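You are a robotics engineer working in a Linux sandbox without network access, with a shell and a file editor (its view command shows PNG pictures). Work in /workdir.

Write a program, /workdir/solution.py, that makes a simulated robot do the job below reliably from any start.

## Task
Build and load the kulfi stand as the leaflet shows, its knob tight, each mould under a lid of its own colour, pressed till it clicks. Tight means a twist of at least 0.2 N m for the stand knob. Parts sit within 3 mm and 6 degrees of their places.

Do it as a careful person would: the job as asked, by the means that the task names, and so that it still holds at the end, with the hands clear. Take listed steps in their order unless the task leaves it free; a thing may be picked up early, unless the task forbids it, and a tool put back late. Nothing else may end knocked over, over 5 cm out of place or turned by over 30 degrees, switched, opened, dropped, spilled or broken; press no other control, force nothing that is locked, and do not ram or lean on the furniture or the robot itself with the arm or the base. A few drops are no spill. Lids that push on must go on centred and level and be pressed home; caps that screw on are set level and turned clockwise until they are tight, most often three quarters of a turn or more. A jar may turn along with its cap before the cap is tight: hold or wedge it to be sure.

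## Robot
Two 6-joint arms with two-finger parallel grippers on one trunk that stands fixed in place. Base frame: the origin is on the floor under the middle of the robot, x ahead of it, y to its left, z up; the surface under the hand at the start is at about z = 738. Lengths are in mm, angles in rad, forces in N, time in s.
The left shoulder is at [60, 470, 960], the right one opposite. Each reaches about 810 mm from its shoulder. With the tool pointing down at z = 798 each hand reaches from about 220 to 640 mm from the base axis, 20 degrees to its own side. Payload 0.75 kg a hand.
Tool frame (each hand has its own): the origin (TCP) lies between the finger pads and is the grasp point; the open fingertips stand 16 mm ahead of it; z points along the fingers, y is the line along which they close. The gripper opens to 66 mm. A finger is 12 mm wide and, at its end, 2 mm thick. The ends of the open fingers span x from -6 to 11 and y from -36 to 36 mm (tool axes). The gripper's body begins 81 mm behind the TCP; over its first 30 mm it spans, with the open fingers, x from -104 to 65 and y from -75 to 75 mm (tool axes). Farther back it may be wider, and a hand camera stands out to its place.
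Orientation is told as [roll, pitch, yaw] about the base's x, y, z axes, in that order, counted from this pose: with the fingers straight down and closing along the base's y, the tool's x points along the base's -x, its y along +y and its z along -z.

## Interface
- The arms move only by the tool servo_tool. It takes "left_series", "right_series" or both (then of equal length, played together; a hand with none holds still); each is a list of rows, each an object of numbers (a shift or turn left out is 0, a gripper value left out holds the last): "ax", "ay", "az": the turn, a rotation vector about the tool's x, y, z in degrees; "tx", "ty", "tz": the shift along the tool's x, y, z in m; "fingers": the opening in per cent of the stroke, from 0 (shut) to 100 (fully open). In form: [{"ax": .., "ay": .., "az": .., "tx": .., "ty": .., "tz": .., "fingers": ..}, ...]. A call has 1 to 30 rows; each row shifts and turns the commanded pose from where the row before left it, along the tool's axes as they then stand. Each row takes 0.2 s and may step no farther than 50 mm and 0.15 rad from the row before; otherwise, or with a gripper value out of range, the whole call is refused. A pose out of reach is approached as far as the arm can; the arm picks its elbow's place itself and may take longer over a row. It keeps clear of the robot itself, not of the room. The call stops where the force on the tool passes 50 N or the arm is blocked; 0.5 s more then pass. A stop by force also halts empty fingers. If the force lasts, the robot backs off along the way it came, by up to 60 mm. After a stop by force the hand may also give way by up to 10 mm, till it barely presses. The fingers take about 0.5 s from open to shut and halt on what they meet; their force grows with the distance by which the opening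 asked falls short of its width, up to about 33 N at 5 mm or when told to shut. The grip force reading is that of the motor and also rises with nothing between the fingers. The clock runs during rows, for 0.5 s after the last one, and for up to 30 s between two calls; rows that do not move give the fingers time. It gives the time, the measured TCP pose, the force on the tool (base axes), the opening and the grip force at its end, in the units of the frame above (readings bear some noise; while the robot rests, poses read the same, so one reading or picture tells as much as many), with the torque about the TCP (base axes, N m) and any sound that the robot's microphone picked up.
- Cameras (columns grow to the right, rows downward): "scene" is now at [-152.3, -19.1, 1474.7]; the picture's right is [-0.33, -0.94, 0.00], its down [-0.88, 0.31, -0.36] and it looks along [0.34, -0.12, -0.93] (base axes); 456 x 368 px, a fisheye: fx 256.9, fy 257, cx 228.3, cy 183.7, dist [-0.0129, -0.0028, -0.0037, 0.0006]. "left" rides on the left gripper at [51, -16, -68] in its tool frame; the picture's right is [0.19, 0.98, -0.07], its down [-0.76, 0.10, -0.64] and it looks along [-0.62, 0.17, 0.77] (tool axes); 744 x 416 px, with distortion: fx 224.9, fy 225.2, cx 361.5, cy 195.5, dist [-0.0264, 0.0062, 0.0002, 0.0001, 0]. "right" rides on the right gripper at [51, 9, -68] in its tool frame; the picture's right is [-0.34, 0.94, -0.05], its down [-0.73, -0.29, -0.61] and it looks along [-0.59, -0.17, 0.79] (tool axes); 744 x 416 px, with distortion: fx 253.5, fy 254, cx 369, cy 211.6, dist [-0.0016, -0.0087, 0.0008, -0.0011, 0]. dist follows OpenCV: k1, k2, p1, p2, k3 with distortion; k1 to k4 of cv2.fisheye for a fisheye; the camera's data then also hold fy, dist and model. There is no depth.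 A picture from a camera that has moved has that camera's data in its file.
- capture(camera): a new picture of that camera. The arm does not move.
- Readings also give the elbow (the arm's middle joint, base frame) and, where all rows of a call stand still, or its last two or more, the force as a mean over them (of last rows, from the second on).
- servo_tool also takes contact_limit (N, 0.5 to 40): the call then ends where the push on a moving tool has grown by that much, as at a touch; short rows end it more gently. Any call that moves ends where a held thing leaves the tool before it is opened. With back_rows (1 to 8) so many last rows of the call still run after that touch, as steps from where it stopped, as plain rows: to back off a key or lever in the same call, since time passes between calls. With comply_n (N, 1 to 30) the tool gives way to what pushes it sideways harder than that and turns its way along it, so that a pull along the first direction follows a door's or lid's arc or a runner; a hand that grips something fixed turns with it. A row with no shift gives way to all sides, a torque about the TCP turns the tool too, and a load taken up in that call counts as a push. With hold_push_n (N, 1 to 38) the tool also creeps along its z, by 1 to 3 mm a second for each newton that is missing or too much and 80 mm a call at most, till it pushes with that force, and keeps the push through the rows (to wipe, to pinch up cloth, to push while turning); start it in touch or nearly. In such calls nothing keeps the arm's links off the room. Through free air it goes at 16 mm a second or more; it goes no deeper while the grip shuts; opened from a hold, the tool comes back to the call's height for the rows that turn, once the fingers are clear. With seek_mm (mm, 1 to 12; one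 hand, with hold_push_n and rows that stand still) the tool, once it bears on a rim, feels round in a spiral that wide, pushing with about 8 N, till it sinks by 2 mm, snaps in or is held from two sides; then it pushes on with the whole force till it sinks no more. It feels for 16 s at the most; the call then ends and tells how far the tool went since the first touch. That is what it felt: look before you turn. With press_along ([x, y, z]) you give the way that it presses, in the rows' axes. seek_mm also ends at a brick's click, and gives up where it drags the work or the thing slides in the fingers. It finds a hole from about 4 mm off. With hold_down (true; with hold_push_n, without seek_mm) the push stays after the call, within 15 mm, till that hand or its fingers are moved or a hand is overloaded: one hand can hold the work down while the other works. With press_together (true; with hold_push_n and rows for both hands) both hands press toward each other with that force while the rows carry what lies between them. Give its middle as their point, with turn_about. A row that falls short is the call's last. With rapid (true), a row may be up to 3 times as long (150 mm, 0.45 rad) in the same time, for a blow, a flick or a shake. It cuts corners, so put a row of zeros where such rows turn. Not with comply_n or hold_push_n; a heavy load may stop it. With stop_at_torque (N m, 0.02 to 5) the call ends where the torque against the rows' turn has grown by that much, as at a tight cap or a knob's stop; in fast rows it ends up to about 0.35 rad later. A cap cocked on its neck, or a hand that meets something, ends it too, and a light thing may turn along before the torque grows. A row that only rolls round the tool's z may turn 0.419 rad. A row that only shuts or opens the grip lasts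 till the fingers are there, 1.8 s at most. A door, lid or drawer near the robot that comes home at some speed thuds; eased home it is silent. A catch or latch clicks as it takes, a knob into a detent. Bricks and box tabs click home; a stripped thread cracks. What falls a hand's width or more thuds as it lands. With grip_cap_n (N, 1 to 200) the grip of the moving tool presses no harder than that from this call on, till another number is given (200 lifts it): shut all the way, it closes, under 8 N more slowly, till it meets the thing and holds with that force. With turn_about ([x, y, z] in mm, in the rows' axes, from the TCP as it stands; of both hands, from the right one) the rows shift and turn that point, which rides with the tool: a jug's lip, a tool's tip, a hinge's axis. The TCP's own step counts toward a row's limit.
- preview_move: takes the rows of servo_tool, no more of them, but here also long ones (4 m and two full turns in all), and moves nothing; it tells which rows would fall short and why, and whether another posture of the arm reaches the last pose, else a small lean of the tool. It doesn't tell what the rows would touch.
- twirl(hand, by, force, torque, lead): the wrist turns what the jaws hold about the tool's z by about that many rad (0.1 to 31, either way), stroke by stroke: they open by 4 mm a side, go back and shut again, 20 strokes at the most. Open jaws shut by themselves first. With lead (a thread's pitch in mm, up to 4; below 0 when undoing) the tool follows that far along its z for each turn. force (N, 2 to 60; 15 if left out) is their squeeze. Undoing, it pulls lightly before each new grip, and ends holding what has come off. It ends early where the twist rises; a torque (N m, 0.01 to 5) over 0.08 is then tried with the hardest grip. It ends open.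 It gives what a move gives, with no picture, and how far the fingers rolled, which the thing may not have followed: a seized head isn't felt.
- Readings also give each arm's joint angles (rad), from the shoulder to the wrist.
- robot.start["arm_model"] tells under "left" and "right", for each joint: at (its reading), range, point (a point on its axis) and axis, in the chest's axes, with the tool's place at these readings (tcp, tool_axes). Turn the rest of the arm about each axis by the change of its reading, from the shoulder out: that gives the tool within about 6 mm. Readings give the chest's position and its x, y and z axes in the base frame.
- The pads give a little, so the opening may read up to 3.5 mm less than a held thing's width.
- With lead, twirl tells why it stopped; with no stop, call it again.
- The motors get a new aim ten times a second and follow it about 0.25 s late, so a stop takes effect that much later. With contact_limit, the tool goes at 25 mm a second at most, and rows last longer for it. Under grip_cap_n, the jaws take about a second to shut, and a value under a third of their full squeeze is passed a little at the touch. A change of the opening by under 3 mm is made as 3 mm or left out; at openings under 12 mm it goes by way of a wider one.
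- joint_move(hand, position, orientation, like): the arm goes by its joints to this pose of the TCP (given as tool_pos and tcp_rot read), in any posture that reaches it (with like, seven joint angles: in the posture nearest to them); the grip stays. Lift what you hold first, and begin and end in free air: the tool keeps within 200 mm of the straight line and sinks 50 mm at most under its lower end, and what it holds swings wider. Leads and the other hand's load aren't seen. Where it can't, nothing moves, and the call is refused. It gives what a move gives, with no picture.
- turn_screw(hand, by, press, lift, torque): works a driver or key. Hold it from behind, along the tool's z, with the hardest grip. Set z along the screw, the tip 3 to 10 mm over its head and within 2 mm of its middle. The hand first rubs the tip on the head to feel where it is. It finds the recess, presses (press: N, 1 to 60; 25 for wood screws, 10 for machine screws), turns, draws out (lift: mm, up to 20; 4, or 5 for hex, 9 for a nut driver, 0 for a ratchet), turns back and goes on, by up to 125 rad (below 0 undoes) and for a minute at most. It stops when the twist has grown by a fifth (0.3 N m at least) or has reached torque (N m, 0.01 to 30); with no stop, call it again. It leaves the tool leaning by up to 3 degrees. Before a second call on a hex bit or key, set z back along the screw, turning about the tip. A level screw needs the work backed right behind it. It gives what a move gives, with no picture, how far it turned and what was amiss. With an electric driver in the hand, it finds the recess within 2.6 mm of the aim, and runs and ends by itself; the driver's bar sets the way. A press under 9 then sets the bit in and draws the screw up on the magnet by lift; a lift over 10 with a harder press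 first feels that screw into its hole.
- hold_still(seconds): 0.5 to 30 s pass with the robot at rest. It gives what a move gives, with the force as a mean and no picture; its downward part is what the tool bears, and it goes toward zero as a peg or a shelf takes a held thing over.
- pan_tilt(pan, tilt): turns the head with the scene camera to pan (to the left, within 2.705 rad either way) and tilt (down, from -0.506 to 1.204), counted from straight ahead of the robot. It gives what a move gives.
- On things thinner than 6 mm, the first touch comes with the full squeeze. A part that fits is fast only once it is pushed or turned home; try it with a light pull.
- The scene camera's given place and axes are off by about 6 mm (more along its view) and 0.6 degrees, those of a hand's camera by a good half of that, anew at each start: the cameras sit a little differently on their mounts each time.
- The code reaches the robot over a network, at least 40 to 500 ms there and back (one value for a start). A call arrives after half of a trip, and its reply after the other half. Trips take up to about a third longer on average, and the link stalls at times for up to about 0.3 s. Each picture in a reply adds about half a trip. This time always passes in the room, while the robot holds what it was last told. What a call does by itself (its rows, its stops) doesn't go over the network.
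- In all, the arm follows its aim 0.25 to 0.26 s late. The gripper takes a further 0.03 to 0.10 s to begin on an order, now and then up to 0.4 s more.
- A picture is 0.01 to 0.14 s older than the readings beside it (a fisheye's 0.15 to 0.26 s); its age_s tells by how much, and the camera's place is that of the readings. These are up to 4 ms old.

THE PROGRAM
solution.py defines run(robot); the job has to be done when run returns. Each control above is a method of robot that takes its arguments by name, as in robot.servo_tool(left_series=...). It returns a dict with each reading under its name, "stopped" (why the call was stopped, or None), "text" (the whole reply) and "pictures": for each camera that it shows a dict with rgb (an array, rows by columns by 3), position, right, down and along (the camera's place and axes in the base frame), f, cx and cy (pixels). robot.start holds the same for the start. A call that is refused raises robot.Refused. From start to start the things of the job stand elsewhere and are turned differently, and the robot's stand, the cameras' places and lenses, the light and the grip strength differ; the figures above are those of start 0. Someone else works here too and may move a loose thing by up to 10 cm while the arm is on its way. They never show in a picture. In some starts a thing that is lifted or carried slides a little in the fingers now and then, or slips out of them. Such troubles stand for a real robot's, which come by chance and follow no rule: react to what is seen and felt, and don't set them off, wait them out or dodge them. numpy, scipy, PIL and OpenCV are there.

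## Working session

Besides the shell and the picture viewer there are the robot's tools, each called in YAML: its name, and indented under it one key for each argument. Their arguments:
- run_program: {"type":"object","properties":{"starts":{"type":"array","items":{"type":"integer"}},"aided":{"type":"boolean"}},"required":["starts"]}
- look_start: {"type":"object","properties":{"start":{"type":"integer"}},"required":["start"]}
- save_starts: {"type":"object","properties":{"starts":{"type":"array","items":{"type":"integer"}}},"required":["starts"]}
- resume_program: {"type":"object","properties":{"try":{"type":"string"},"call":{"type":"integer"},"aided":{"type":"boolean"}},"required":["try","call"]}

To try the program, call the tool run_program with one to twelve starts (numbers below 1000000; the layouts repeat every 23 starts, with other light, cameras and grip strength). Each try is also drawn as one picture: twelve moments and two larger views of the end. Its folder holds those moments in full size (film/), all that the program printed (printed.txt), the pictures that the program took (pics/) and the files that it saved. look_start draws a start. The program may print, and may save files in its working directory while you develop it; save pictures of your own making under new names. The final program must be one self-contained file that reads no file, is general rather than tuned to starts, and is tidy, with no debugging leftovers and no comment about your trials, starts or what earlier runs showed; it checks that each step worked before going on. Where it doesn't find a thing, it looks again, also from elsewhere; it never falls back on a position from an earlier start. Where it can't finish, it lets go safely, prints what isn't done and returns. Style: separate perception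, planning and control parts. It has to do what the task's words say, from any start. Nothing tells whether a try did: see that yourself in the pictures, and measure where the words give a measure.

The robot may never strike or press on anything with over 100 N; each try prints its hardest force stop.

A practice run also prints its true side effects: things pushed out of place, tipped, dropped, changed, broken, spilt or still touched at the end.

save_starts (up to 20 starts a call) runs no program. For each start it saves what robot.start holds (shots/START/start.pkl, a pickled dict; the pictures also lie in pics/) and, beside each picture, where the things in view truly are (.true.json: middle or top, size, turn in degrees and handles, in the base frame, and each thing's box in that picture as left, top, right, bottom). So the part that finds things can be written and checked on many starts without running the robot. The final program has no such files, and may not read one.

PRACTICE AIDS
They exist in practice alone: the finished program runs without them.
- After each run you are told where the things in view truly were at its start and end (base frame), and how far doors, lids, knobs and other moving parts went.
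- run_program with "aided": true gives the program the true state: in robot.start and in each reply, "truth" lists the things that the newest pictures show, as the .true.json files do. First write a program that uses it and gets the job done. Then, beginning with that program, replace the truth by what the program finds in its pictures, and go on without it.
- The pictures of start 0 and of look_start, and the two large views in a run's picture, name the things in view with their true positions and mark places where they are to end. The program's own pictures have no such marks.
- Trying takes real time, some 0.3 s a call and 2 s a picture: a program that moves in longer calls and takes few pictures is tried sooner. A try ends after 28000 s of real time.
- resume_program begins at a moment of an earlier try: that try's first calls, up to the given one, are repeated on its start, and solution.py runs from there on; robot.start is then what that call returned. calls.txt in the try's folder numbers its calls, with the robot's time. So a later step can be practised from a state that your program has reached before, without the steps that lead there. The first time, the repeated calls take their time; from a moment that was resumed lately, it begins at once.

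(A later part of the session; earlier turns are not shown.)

View /workdir/runs/053_start190/film.png

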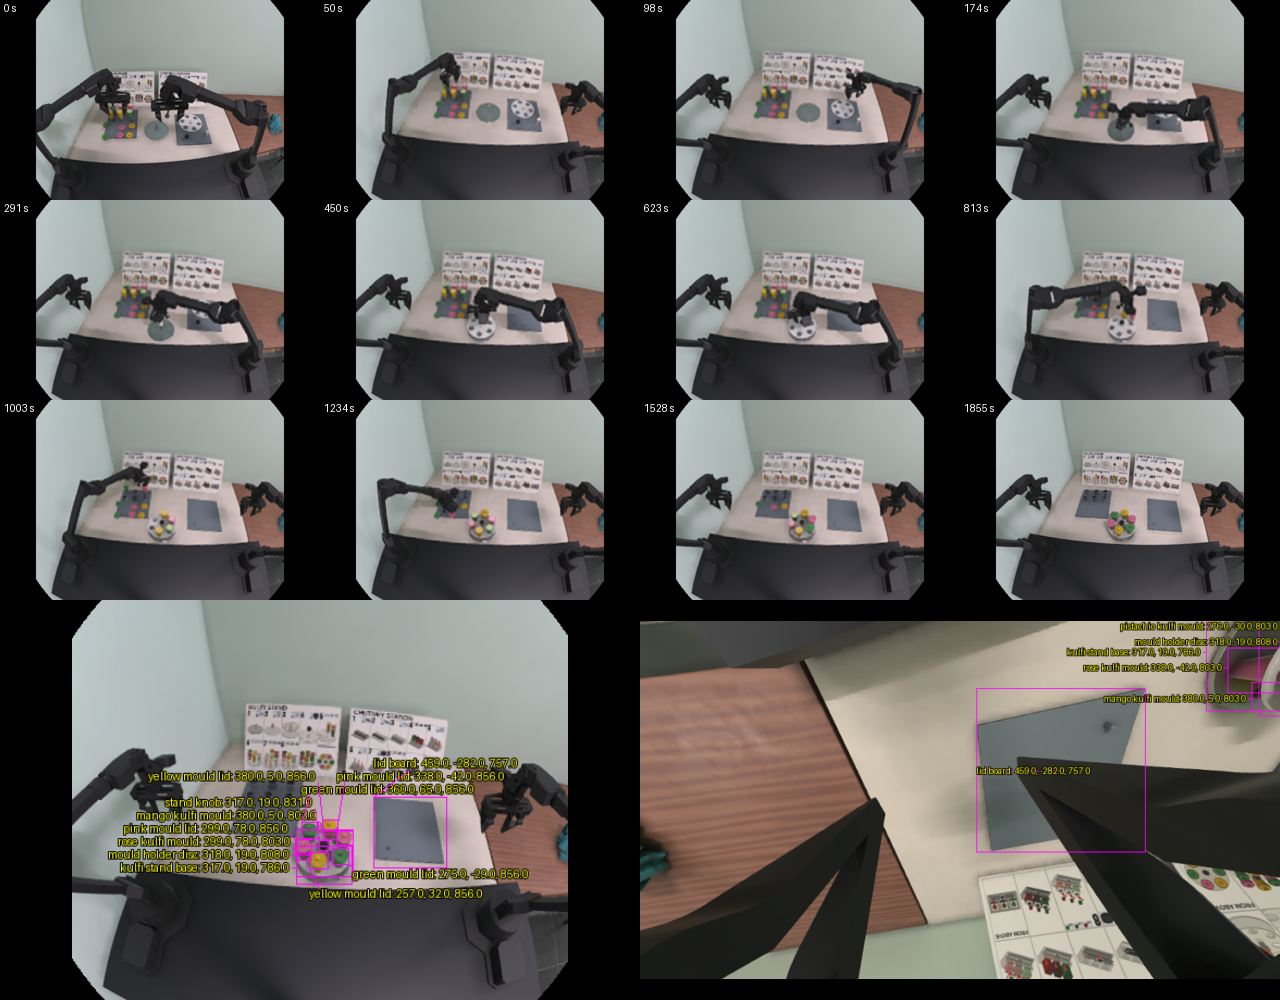

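```bash
cd /workdir && cat mk.sh && wc -l src/*.py
```

```text
#!/bin/bash
cd /workdir; cat src/*.py "$@" > solution.py
if [ -n "$CK" ]; then python - "$CK" >> solution.py <<'P'
import sys,base64,pickle
n,b=pickle.load(open(sys.argv[1],'rb'));print('STATE=(%d,%r)'%(n,base64.b64encode(b)));print('resume at call',n,file=sys.stderr)
P
fi
  170 src/a_geometry.py
  252 src/b_vision.py
  217 src/c_parts.py
  200 src/d_survey.py
   36 src/e_leaflet.py
   76 src/f_tracking.py
  216 src/g_planning.py
  381 src/h_control.py
  163 src/i_bench.py
  239 src/j_job.py
 1950 total
```

```bash
cd /workdir && cat src/a_geometry.py src/b_vision.py src/c_parts.py
```

```text
"""Builds and loads the kulfi stand.

Lengths are in mm and angles in rad. Part measures are given for a disc of 162 mm and are
multiplied by the scale that is found at run time.
"""
import itertools
from collections import Counter, namedtuple
from contextlib import suppress
from functools import cache, lru_cache

import cv2
import numpy as np
from scipy.spatial.transform import Rotation

# ----------------------------------------------------------------------------------------------
# Geometry and arm kinematics
# ----------------------------------------------------------------------------------------------

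UP = np.array([0.0, 0.0, 1.0])
TOOL_DOWN = np.diag([-1.0, 1.0, -1.0])
DEG = np.pi / 180
HANDS = ("left", "right")


def turn(vector):
    """Rotation matrix of a rotation vector (or a stack of them)."""
    return Rotation.from_rotvec(vector).as_matrix()


def turn_vector(matrix):
    return Rotation.from_matrix(matrix).as_rotvec()


def about(axis, angle):
    """Rotation matrices about the coordinate axis 0, 1 or 2, for any shape of angles."""
    cos, sin = np.cos(angle), np.sin(angle)
    i, j = (axis + 1) % 3, (axis + 2) % 3
    matrix = np.zeros(np.shape(angle) + (3, 3))
    matrix[..., axis, axis] = 1
    matrix[..., i, i] = matrix[..., j, j] = cos
    matrix[..., j, i], matrix[..., i, j] = sin, -sin
    return matrix


def heading(angle):
    """Level unit vectors for angles counted from the base's x axis."""
    return np.stack([np.cos(angle), np.sin(angle), np.zeros(np.shape(angle))], -1)


def bearing(vector):
    return np.arctan2(vector[1], vector[0])


def wrap(angle, period=2 * np.pi):
    return (angle + period / 2) % period - period / 2


def length(vector):
    return np.linalg.norm(vector, axis=-1)


def unit(vector):
    return vector / np.maximum(length(vector), 1e-9)[..., None]


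def level(vector):
    return np.asarray(vector) * [1.0, 1.0, 0.0]


def swing(start, end):
    """The shortest rotation that takes one direction into another."""
    normal = np.cross(start, end)
    return turn(unit(normal) * np.arctan2(length(normal), np.dot(start, end)))


class Pose(namedtuple("Pose", "p R")):
    """A place and the axes that go with it."""

    def __matmul__(self, other):
        return Pose(self.at(other.p), self.R @ other.R)

    def at(self, local):
        return self.p + np.asarray(local, float) @ self.R.T

    def local(self, point):
        return (np.asarray(point, float) - self.p) @ self.R

    def inverse(self):
        return Pose(-self.p @ self.R, self.R.T)

    def moved(self, shift):
        return Pose(self.p + shift, self.R)


def upright(point, yaw=0.0):
    return Pose(np.array(point, float), about(2, yaw))


def tool_axes(yaw, lean=0.0):
    """Fingers down with a level closing line, leaning so that their tips point toward yaw."""
    return about(2, yaw) @ about(1, -lean) @ TOOL_DOWN


class Kinematics:
    """A six-joint arm with a spherical wrist, measured off the robot's own arm model."""

    MOVING = [0, 1, 3, 4, 5, 6]
    ELBOW_BEND = 0.44       # the least at which the readings can be trusted
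    ELBOW_OUT = 0.22        # the most that the upper arm may lean sideways, where there may be a wall
    WRIST_BEND = 0.33       # the least that keeps the forearm from spinning

    def __init__(self, model, chest):
        points = np.array(model["point"]) + chest
        mirror = np.sign(model["axis"][0][2])
        self.signs = np.array([mirror, 1, 1, mirror, 1, mirror])
        self.limits = np.array(model["range"])[self.MOVING]
        self.shoulder = points[1]
        angles = self.joints(model["at"])
        self.upper = (points[3] - points[1]) @ about(2, angles[0]) @ about(1, angles[1]) * [1, 0, 1]
        self.fore = length(points[5] - points[3])
        self.hand = length(np.array(model["tcp"]) + chest - points[5])

    def joints(self, reading):
        return np.array(reading)[self.MOVING] * self.signs

    def chain(self, q):
        """Tool pose, joint axes and points on them, for one set of angles or a stack of them."""
        waist = about(2, q[..., 0])
        upper = waist @ about(1, q[..., 1])
        fore = upper @ about(1, q[..., 2])
        rolled = fore @ about(2, q[..., 3])
        tool = rolled @ about(1, q[..., 4]) @ about(2, q[..., 5])
        elbow = self.shoulder + upper @ self.upper
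        wrist = elbow + fore[..., 2] * self.fore
        shoulder = np.broadcast_to(self.shoulder, elbow.shape)
        axes = [waist[..., 2], waist[..., 1], waist[..., 1], fore[..., 2], rolled[..., 1], tool[..., 2]]
        points = [shoulder, shoulder, elbow, wrist, wrist, wrist]
        return Pose(wrist + tool[..., 2] * self.hand, tool), np.stack(axes, -2), np.stack(points, -2)

    def forward(self, q):
        return self.chain(q)[0]

    def jacobian(self, q, point):
        """Shift of a point on the tool (three rows) and the tool's turn (three rows) by joint."""
        _, axes, points = self.chain(q)
        return np.concatenate([np.cross(axes, point[..., None, :] - points), axes], -1).swapaxes(-1, -2)

    def inverse(self, pose, bend=0.3):
        """Elbow-up joint angles for a tool pose; out of reach, those of the arm stretched up to a bend."""
        wrist = pose.p - pose.R[:, 2] * self.hand - self.shoulder
        upper = length(self.upper)
        span = min(length(wrist), (upper + self.fore) * np.cos(bend / 2))
        slope = np.arctan2(length(wrist[:2]), wrist[2])
        rise = np.arccos(np.clip((upper**2 + span**2 - self.fore**2) / (2 * upper * span), -1, 1))
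        fall = np.arccos(np.clip((self.fore**2 + span**2 - upper**2) / (2 * self.fore * span), -1, 1))
        waist = bearing(wrist)
        shoulder = slope - rise - np.arctan2(self.upper[0], self.upper[2])
        rest = (about(2, waist) @ about(1, slope + fall)).T @ pose.R
        return np.array([waist, shoulder, slope + fall - shoulder, np.arctan2(rest[1, 2], rest[0, 2]),
                         np.arccos(np.clip(rest[2, 2], -1, 1)), np.arctan2(rest[2, 1], -rest[2, 0])])

    def margin(self, q):
        """The least angle that any joint has to spare; negative for the stretched arm."""
        low, high = (self.limits + [0.04, -0.04]).T
        low[2] = np.arctan2(self.upper[0], self.upper[2]) + self.ELBOW_BEND
        low[3], high[3], low[4] = -2.2, 2.2, self.WRIST_BEND
        outward = np.sign(self.shoulder[1]) * np.sin(q[0]) * np.sin(q[1])
        return min((q - low).min(), (high - q).min(), 3 * (self.ELBOW_OUT - outward))


# ----------------------------------------------------------------------------------------------
# Perception: pictures, outlines of round parts and how to fit them
# ----------------------------------------------------------------------------------------------

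COLOURS = ("yellow", "pink", "green")

# Mixes of red, green and blue that are high inside an outline and low outside of it. With "hue" after
# its name, a mix is taken relative to the brightness, so that it holds in the shade too.
CHANNELS = {
    "yellow": (0.45, 0.45, -0.9),
    "pink": (0.9, -1.35, 0.45),
    "green": (-1.1, 1.4, -0.3),
    "yellow fill": (0.2, 0.4, 1.0),
    "pink fill": (0.1, 0.8, 0.3),
    "green fill": (0.6, 0.3, 0.1),
    "light": (0.33, 0.34, 0.33),
    "dark": (-0.33, -0.34, -0.33),
}
IN_SHADE = {colour: colour + " hue" for colour in COLOURS} | {colour + " fill": "any" for colour in COLOURS}


def sample(image, pixels, outside=0.0):
    """Values of an image at pixels of any shape, interpolated."""
    flat = pixels.reshape(-1, 2).astype(np.float32)
    count = len(flat)
    grid = np.pad(flat, ((0, -count % 256), (0, 0))).reshape(-1, 256, 2)
    values = cv2.remap(image, grid, None, cv2.INTER_LINEAR, borderValue=(outside,) * 4)
    return values.reshape((-1,) + image.shape[2:])[:count].reshape(pixels.shape[:-1] + image.shape[2:])


class View:
    """A picture with its lens, its pose and the mask of pixels that nothing known hides."""

    def __init__(self, picture):
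        self.rgb = picture["rgb"].astype(np.float32)
        left, _, right = np.linalg.svd(np.column_stack([picture[k] for k in ("right", "down", "along")]))
        self.pose = Pose(np.array(picture["position"], float), left @ right)
        self.focal = np.array([picture["f"], picture.get("fy", picture["f"])])
        self.centre = np.array([picture["cx"], picture["cy"]]) - 0.5
        self.distortion = np.array(picture.get("dist", np.zeros(5)), float)
        self.fisheye = picture.get("model") == "fisheye"
        self.clear = np.pad(np.ones(np.subtract(self.rgb.shape[:2], 6), np.float32), 3)
        self.model = self.state = None      # what carries the camera, and how that stood
        self.masks = {}

    def project(self, points):
        return self.pixels(self.pose.local(points))

    def pixels(self, local):
        """Pixels of points that are given in the camera's own frame."""
        x, y, z = np.moveaxis(local, -1, 0)
        if self.fisheye:
            radius = np.hypot(x, y) + 1e-9
            angle = np.arctan2(radius, z)
            gain = angle * np.polyval([*self.distortion[::-1], 1], angle**2) / radius
            return local[..., :2] * gain[..., None] * self.focal + self.centre
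        x, y = x / np.maximum(z, 0.1), y / np.maximum(z, 0.1)
        k1, k2, p1, p2, k3 = self.distortion
        square = np.minimum(x * x + y * y, 1.3 * np.sum((self.centre / self.focal) ** 2))
        bound = square / (x * x + y * y + 1e-12)
        gain = 1 + square * (k1 + square * (k2 + square * k3)) + 2 * bound * (p1 * y + p2 * x)
        return np.stack([x * gain + p2 * square, y * gain + p1 * square], -1) * self.focal + self.centre

    def rays(self, pixels):
        lens = np.array([[self.focal[0], 0, self.centre[0]], [0, self.focal[1], self.centre[1]], [0, 0, 1]])
        undistort = cv2.fisheye.undistortPoints if self.fisheye else cv2.undistortPoints
        flat = undistort(np.array(pixels, float).reshape(-1, 1, 2), lens, self.distortion).reshape(-1, 2)
        return unit(np.column_stack([flat, np.ones(len(flat))]) @ self.pose.R.T)

    def on_plane(self, pixels, height):
        rays = self.rays(pixels)
        return self.pose.p + rays * ((height - self.pose.p[2]) / np.minimum(rays[:, 2], -1e-3))[:, None]

    def pixel_size(self, point):
        return length(point - self.pose.p) / self.focal[0]

    def visible(self, pixels):
        return sample(self.clear, pixels) > 0.99

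    def hull(self, points, grow=0):
        """Mask of the convex body with these corners, grown by some pixels."""
        outline = cv2.convexHull(np.clip(self.project(points), -5000, 5000).round().astype(np.int32))
        mask = cv2.fillConvexPoly(np.zeros(self.clear.shape, np.uint8), outline, 1)
        if grow:
            cv2.polylines(mask, [outline], True, 1, 2 * grow)
        return mask > 0

    @lru_cache(maxsize=36)
    def gradient(self, channel, blur):
        if channel in self.masks:
            image = self.masks[channel].astype(np.float32) * 20
        elif channel == "any":
            image = cv2.transform(self.rgb, np.float32([[0.33, 0.34, 0.33], [1.2, -1.2, 0], [0.5, 0.5, -1.0]]))
        else:
            image = cv2.transform(self.rgb, np.float32([CHANNELS[channel.removesuffix(" hue")]]))
        if channel.endswith(" hue"):
            image *= 130 / (cv2.transform(self.rgb, np.float32([CHANNELS["light"]])) + 30)
        image = cv2.GaussianBlur(image, (0, 0), blur)
        return [np.atleast_3d(cv2.Sobel(image, cv2.CV_32F, 1 - k, k, scale=1 / 8)) for k in (0, 1)]

    def edge_strength(self, pixels, normals, channels, blur):
        """Fall per pixel along each point's outward normal; pixels is [point, trial, 2]."""
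        strength = np.zeros(pixels.shape[:2], np.float32)
        for channel in set(channels):
            chosen = channels == channel
            slopes = self.gradient(channel, blur)
            fall = -sum(sample(slopes[k], pixels[chosen]) * normals[chosen, k, None, None] for k in (0, 1))
            strength[chosen] = length(fall) if channel == "any" else fall[..., 0]
        return strength


class Ring(namedtuple("Ring", "radius z channel side slope middle count", defaults=(0, 0.0, (0.0, 0.0), 32))):
    """A circle round a part's axis. Seen from above, side 1 keeps its near arc and -1 its far arc."""

    def trace(self, eye):
        outward = heading((np.arange(self.count) + 0.5) * 2 * np.pi / self.count)
        points = outward * self.radius + [*self.middle, self.z]
        facing = np.sum((outward - self.slope * UP) * (eye - points), axis=1)
        keep = facing * self.side * (eye[2] - self.z) >= 0
        return points[keep], np.cross(UP, outward[keep]), outward[keep]


class Flank(namedtuple("Flank", "low_radius low high_radius high channel count", defaults=(5,))):
    """The two straight sides that a cone or cylinder shows to the eye."""

    def trace(self, eye):
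        slope = (self.high_radius - self.low_radius) / (self.high - self.low)
        ratio = (self.low_radius + slope * (eye[2] - self.low)) / max(length(eye[:2]), 1e-6)
        count = self.count if abs(ratio) < 0.9 else 0
        sides = bearing(eye) + np.arccos(np.clip(ratio, -1, 1)) * np.repeat([-1, 1], count)
        rise = np.tile((np.arange(count) + 0.5) / self.count * (self.high - self.low), 2)[:, None]
        outward = heading(sides)
        return outward * (self.low_radius + slope * rise) + UP * (self.low + rise), UP + slope * outward, outward


class Line(namedtuple("Line", "start end outward channel count", defaults=(8,))):
    """A straight edge."""

    def trace(self, eye):
        along = np.subtract(self.end, self.start)
        points = self.start + along * ((np.arange(self.count) + 0.5) / self.count)[:, None]
        return points, np.tile(unit(along), (self.count, 1)), np.tile(self.outward, (self.count, 1))


Outline = namedtuple("Outline", "points normals channels exposed")
Match = namedtuple("Match", "score pose")
Fit = namedtuple("Fit", "pose support seen")
SIZE_DOUBT = 0.004


def outline(view, shape, pose, scale, cover=()):
    """A shape's edge points in its own frame, their outward normals in the picture, and which of
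    them are not hidden by the parts in cover."""
    traces = [edge.trace(pose.local(view.pose.p) / scale) for edge in shape]
    points, along, outward = (np.concatenate(column) for column in zip(*traces))
    points = points * scale
    pixels = view.project(pose.at(points))
    normals = unit(view.project(pose.at(points + 0.1 * along)) - pixels)[:, ::-1] * [1, -1]
    normals *= np.sign(np.sum(normals * (view.project(pose.at(points + 0.1 * outward)) - pixels), 1))[:, None]
    exposed = np.ones(len(points), bool)
    for part in cover:
        exposed &= ~part.hides(pose.at(points), view.pose.p)
    return Outline(points, normals, np.repeat([edge.channel for edge in shape], [len(t[0]) for t in traces]), exposed)


def match_scores(view, shape, pose, scale, shifts, blur=1.4, hidden=0.3, cover=()):
    """How well the outline lies on edges (up to 1) for each shift of the pose."""
    model = outline(view, shape, pose, scale, cover)
    pixels = view.project(pose.at(model.points)[:, None] + shifts)
    strength = np.tanh(view.edge_strength(pixels, model.normals, model.channels, blur) * blur / 7)
    return np.where(view.visible(pixels) & model.exposed[:, None], strength, hidden).mean(axis=0)


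def level_grid(radius, step):
    ticks = step * np.arange(-int(radius / step), int(radius / step) + 1)
    grid = np.stack(np.meshgrid(ticks, ticks, 0.0), -1).reshape(-1, 3)
    return grid[length(grid) <= radius]


def search(views, shape, axes, scale, places, count=1, **matching):
    """The places, among the given ones, where a shape matches some pictures best."""
    scores = np.zeros(len(places))
    for view in views:
        cells = np.round(level(places - places.mean(axis=0)) / (0.2 * length(places.mean(axis=0) - view.pose.p)))
        cells = cells @ [1, 1000, 0]
        for inside in cells == np.unique(cells)[:, None]:
            middle = places[inside].mean(axis=0)
            scores[inside] += match_scores(view, shape, Pose(middle, axes), scale, places[inside] - middle, **matching)
    found = []
    for _ in range(count):
        best = scores.argmax()
        found.append(Match(scores[best] / len(views), Pose(places[best], axes)))
        scores[length(places - places[best]) < 30] = -1
    return found


def best_first(matches):
    return sorted(matches, key=lambda match: -match.score)


def nearest_edges(view, model, pixels, reach, floor):
    """For each outline point, the offset along its normal to the best edge, and whether it has one."""
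    offsets = np.arange(-reach - 0.5, reach + 0.6, 0.5)
    trials = pixels[:, None] + model.normals[:, None] * offsets[:, None]
    strength = view.edge_strength(trials, model.normals, model.channels, 0.7) * view.visible(trials)
    before, middle, after = strength[:, :-2], strength[:, 1:-1], strength[:, 2:]
    peaks = (middle > before) & (middle >= after) & (middle > floor) & (before * after != 0)
    best = np.argmax(peaks * middle / (1 + (offsets[1:-1] / reach) ** 2), axis=1)
    before, middle, after, found = (a[np.arange(len(best)), best] for a in (before, middle, after, peaks))
    between = 0.25 * (after - before) / np.maximum(2 * middle - before - after, 1e-6)
    return np.where(found, offsets[best + 1] + between, 0.0), found & model.exposed


def edge_slopes(view, points, normals, centre):
    """How far edge points move along their normals as their body shifts, turns or grows about a centre."""
    moved = view.project(points[:, None] + 0.01 * np.eye(3)) - view.project(points)[:, None]
    by_shift = np.einsum("nkc,nc->nk", moved, normals) / 0.01
    arms = points - centre
    return np.column_stack([by_shift, np.cross(arms, by_shift), np.sum(arms * by_shift, axis=1)])


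def fit(views, shape, pose, scale, shift=(30, 30, 30), tilt=0.0, spin=0.0, pivot=0.0, floor=1.5,
        reaches=(4, 3, 2, 2), cover=(), slack=0.9):
    """Moves a shape onto the edges in some pictures.

    shift, tilt and spin say how far it may be off; it turns about its axis' point at height pivot.
    support is the share of the visible outline that lies within slack pixels of edges, seen the share
    that is visible.
    """
    prior = np.diag(1 / np.square(np.maximum([*shift, tilt, tilt, spin, SIZE_DOUBT], 1e-6)))
    total = np.zeros(7)
    for reach in reaches:
        centre = pose.at(pivot * scale * UP)
        rows = []
        for view in views:
            model = outline(view, shape, pose, scale * (1 + total[6]), cover)
            points = pose.at(model.points - total[6] * pivot * scale * UP)
            pixels = view.project(points)
            rows.append((edge_slopes(view, points, model.normals, centre), view.visible(pixels) & model.exposed,
                         *nearest_edges(view, model, pixels, reach, floor)))
        slopes, visible, offsets, found = (np.concatenate(column) for column in zip(*rows))
        errors = np.zeros(len(offsets))
        for spread in (reach, reach / 2, reach / 4, reach / 4):
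            weighted = slopes.T * (found / (1 + (errors / spread) ** 2) / 0.5**2)
            step = np.linalg.solve(weighted @ slopes + prior, weighted @ offsets - prior @ total)
            errors = offsets - slopes @ step
        total += step
        rotation = turn(step[3:6])
        pose = Pose(centre + step[:3] + rotation @ (pose.p - centre), rotation @ pose.R)
    return Fit(pose, np.sum(found & visible & (abs(errors) < slack)) / max(visible.sum(), 1), visible.mean())


# ----------------------------------------------------------------------------------------------
# Perception: the parts
# ----------------------------------------------------------------------------------------------

TABLE_TINT = (1.0, 0.97, 0.92)

# Hue in degrees, how far it spreads, the least saturation, and the share of white in a mould's filling.
HUES = {"yellow": (44, 14, 0.32, 0.55), "pink": (338, 22, 0.14, 0.87), "green": (102, 32, 0.16, 0.62)}

HOLE_RING = 58.6
HOLE_PLACES = HOLE_RING * heading(np.arange(6) * np.pi / 3)


def cone(low_radius, low, high_radius, high, channel, count=32):
    """The silhouette of a cone or cylinder."""
    slope = (high_radius - low_radius) / (high - low)
    return [Ring(high_radius, high, channel, -1, slope, count=count),
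            Ring(low_radius, low, channel, 1, slope, count=count),
            Flank(low_radius, low, high_radius, high, channel, 1 + int(count * (high - low) / high_radius / 9))]


# profile: (radius, height) from the foot up; body: the cone that shows from afar; focus: height of
# the edges that place it best; grip: (radius, height) where the pads take it; wobble: how far it may
# lean as it stands; size_doubt: how far its edges may belie its size; edges: what shows from near by,
# with "own" for the part's colour.
Kind = namedtuple("Kind", "name profile body focus grip wobble size_doubt edges")
BASE = Kind("base", [(81, 0), (81, 9), (3.7, 9), (3.7, 79.3)], (81, 0, 81, 7), 9, (3.7, 58), 0.001, 0.005,
            [Ring(81, 8.8, "any", -1, count=96)])
TUBE = Kind("tube", [(10.3, 0), (10.3, 42.4)], (10.3, 0, 10.3, 42), 42, (10.3, 28), 0.005, 0.02,
            cone(10.3, 0, 10.3, 42.2, "any", 24) + [Ring(10.3, 42.2, "light", 1, count=24), Ring(4, 42.4, "dark", count=24)])
DISC = Kind("disc", [(81, 0), (81, 3.5), (11.3, 3.5), (11.3, 17)], None, 3.5, (11.3, 9), 0.002, 0.001,
            [Ring(81, 3.5, "light", count=64)]
            + [Ring(15.7, 3.5, "dark", middle=place[:2], count=20) for place in HOLE_PLACES])
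KNOB = Kind("knob", [(8.3, 0), (8.3, 8), (13, 12.5), (13, 24.6)], (12, 6, 13, 24.5), 18, (12.8, 17.5), 0.005, 0.02,
            [Ring(12.6, 23.4, "dark", -1)] + cone(13, 12.1, 13.1, 22.2, "dark")[1:])
MOULD = Kind("mould", [(8.8, 0), (12.5, 30), (16, 60), (20, 91.7)], (12.5, 30, 19.5, 92), 91, (18.5, 80), 0.01, 0.02,
             [Ring(18.4, 91.3, "own fill", 1), Ring(20, 91.2, "own", -1, 0.12), Flank(13.4, 35, 20.3, 91, "own", 8)])
LID = Kind("lid", [(22.7, 0), (22.7, 11), (6.3, 11), (6.3, 20.3)], (22.7, 0, 22.7, 11), 5, (6.3, 15), 0.2, 0.02,
           cone(22.2, 0, 22.5, 10.2, "own hue"))
CUP = MOULD._replace(name="cup", profile=[(17, 0), (17, 30)])      # in which a mould waits

# A part that has fallen over. tilts: the degrees at which it may lie, the likeliest first;
# grips: where it can be taken; edges: its silhouette.
Fallen = namedtuple("Fallen", "tilts grips edges")
FALLEN = {
    "tube": Fallen([90], [TUBE.grip], cone(10.3, 0, 10.3, 42.2, "any", 24)),
    "disc": Fallen([12], [DISC.grip], DISC.edges),
    "knob": Fallen([85], [KNOB.grip], cone(13, 12.1, 13, 23.4, "dark") + cone(8.3, 0, 8.3, 8, "dark", 24)[1:]),
    "mould": Fallen([83, 100, 117, 66, 49, 134], [(15.4, 55), MOULD.grip, (13, 35)], cone(8.8, 0, 20.2, 91.2, "own hue")),
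    "lid": Fallen([30, 58], [(22.5, 5.5)], LID.edges),
}


class Part:
    """One part of the kit and where it is believed to be; its origin is the middle of its foot."""

    def __init__(self, kind, colour=None, scale=1.06, pose=upright(np.zeros(3))):
        self.kind, self.colour, self.scale, self.pose = kind, colour, scale, pose
        self.grip = kind.grip

    def __str__(self):
        return f"{self.colour or ''} {self.kind.name}".strip()

    @property
    def has_fallen(self):
        return self.pose.R[2, 2] < 0.8

    @property
    def edges(self):
        return [edge._replace(channel=edge.channel.replace("own", self.colour or ""))
                for edge in (FALLEN[self.kind.name] if self.has_fallen else self.kind).edges]

    @property
    def wobble(self):
        return 0.2 if self.has_fallen else self.kind.wobble

    @property
    def slack(self):
        """Pixels by which its edges may miss their places; the knob is fluted."""
        return 1.3 if self.kind is KNOB else 0.9

    @property
    def height(self):
        return self.kind.profile[-1][1] * self.scale

    @property
    def radius(self):
        return max(self.kind.profile)[0] * self.scale

    def at(self, height):
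        """The point on the part's axis at a height of its profile."""
        return self.pose.at(height * self.scale * UP)

    def surface(self):
        """Points on the part's surface, in its own frame."""
        around = heading(np.arange(24) * np.pi / 12)
        return self.scale * np.concatenate([around * radius + UP * z for radius, z in self.kind.profile])

    def resting(self, place, axes):
        """The pose in which the part, turned to some axes, rests on a place."""
        return Pose(place - level(axes[:, 2]) * self.height / 2 - (self.surface() @ axes[2]).min() * UP, axes)

    def hides(self, points, eye):
        """Which of the points the part hides from an eye."""
        rays, size = unit(eye - points), np.hypot(self.radius, self.height / 2)
        distances = np.sum((self.pose.at(self.height / 2 * UP) - points) * rays, axis=1)[:, None] + np.arange(-size, size, 2.5)
        along = self.pose.local(points[:, None] + rays[:, None] * np.maximum(distances, 4)[..., None]) / self.scale
        radii, heights = np.transpose(self.kind.profile)
        return (length(along[..., :2]) < np.interp(along[..., 2], heights, radii + 1.5, 0, 0)).any(axis=1)


class Stand:
    """The base with all that is mounted on it, seen and moved as one."""

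    kind, wobble = DISC, DISC.wobble

    def __init__(self, base):
        self.parts, self.scale, self.radius = [base], base.scale, base.radius

    def __str__(self):
        return "stand"

    @property
    def pose(self):
        return self.parts[0].pose

    @pose.setter
    def pose(self, pose):
        before, after = (upright(end.p, bearing(end.R[:, 0])) for end in (self.pose, pose))
        for part in self.parts:
            part.pose = after @ before.inverse() @ part.pose

    @property
    def slack(self):
        return min(0.8 + 0.1 * len(self.parts), 2.0)

    @property
    def edges(self):
        """The rings of its parts, less those that a later part covers."""
        rings = []
        for part in self.parts:
            place = self.pose.inverse() @ part.pose
            place = Pose(place.p / self.scale, place.R)
            rings = [ring for ring in rings if length(place.p[:2] - ring.middle) + ring.radius > part.radius / self.scale + 4]
            for ring in (edge for edge in part.edges if isinstance(edge, Ring)):
                *middle, z = place.at([*ring.middle, ring.z])
                rings.append(ring._replace(middle=middle, z=z))
        return rings


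def table_places(height, step):
    """A grid over the part of the table on which things may stand."""
    return np.stack(np.meshgrid(np.arange(240, 730, step), np.arange(-470, 590, step), height), -1).reshape(-1, 3)


def ramp(value, low, high):
    return np.clip((value - low) / (high - low), 0, 1)


def paints(balanced):
    """For each colour, how much each pixel of a white-balanced image looks like it."""
    hue, saturation, _ = np.moveaxis(cv2.cvtColor(balanced, cv2.COLOR_RGB2HSV), -1, 0)
    return {colour: ramp(abs(wrap(hue - middle, 360)), spread + 10, spread) * ramp(saturation / least, 0.7, 1.3)
            for colour, (middle, spread, least, _) in HUES.items()}


def bright_shade(shades):
    """The typical colour of the brighter half of some pixels."""
    shades = shades[shades.sum(axis=-1) > 0]
    return np.median(shades[shades.sum(axis=1) >= np.median(shades.sum(axis=1))], axis=0)


def paint_masks(view, table):
    """Adds to a view of the whole table, as channels, which pixels may belong to which part."""
    relative = view.rgb / bright_shade(sample(view.rgb, view.project(table_places(table, 10.0))))
    balanced = relative * np.float32(TABLE_TINT)
    for colour, paint in paints(balanced).items():
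        view.masks[colour + " paint"] = paint
        view.masks[colour + " pale"] = paint * ramp(balanced.min(axis=2) / HUES[colour][3], 0.65, 1.0)
    _, saturation, value = np.moveaxis(cv2.cvtColor(balanced, cv2.COLOR_RGB2HSV), -1, 0)
    view.masks["tube"] = 2 * value
    view.masks["base"] = ramp(length(relative - 1), 0.1, 0.45)
    view.masks["knob"] = ramp(value, 0.52, 0.36) * ramp(saturation, 0.5, 0.3)


def spot(view, part, table, count=1):
    """The likeliest places of a part in a view of the whole table."""
    places = table_places(table + 5, 4.0)
    if part.kind is DISC:
        return best_first(match for yaw in np.arange(5) * 12 * DEG
                          for match in search([view], part.edges, about(2, yaw), part.scale, places, blur=0.9))[:1]
    shape = cone(*part.kind.body, part.colour + " paint" if part.colour else part.kind.name, 24)
    if part.kind is MOULD:
        shape.append(Ring(18, 91, part.colour + " pale", count=40))
    return search([view], shape, np.eye(3), part.scale, places, count, blur=1.2, hidden=0.1)


def blank_out(view, part, grow=1):
    view.clear[view.hull(part.pose.at(part.surface()), grow)] = 0


def spot_kit(view, table):
    """All parts, roughly placed. Each one that is found is blanked out before the next is sought."""
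    paint_masks(view, table)
    disc = Part(DISC)
    pose = spot(view, disc, table)[0].pose
    scale = max(np.arange(0.92, 1.2, 0.02), key=lambda scale: search(
        [view], disc.edges, pose.R, scale, pose.p + level_grid(8, 2), blur=0.9)[0].score)
    parts = []
    for kind in (DISC, MOULD, LID, BASE, KNOB, TUBE):
        for colour in COLOURS if kind in (MOULD, LID) else [None]:
            for match in spot(view, Part(kind, colour, scale), table, 2 if colour else 1):
                parts.append(Part(kind, colour, scale, match.pose))
                blank_out(view, parts[-1])
    return parts
```

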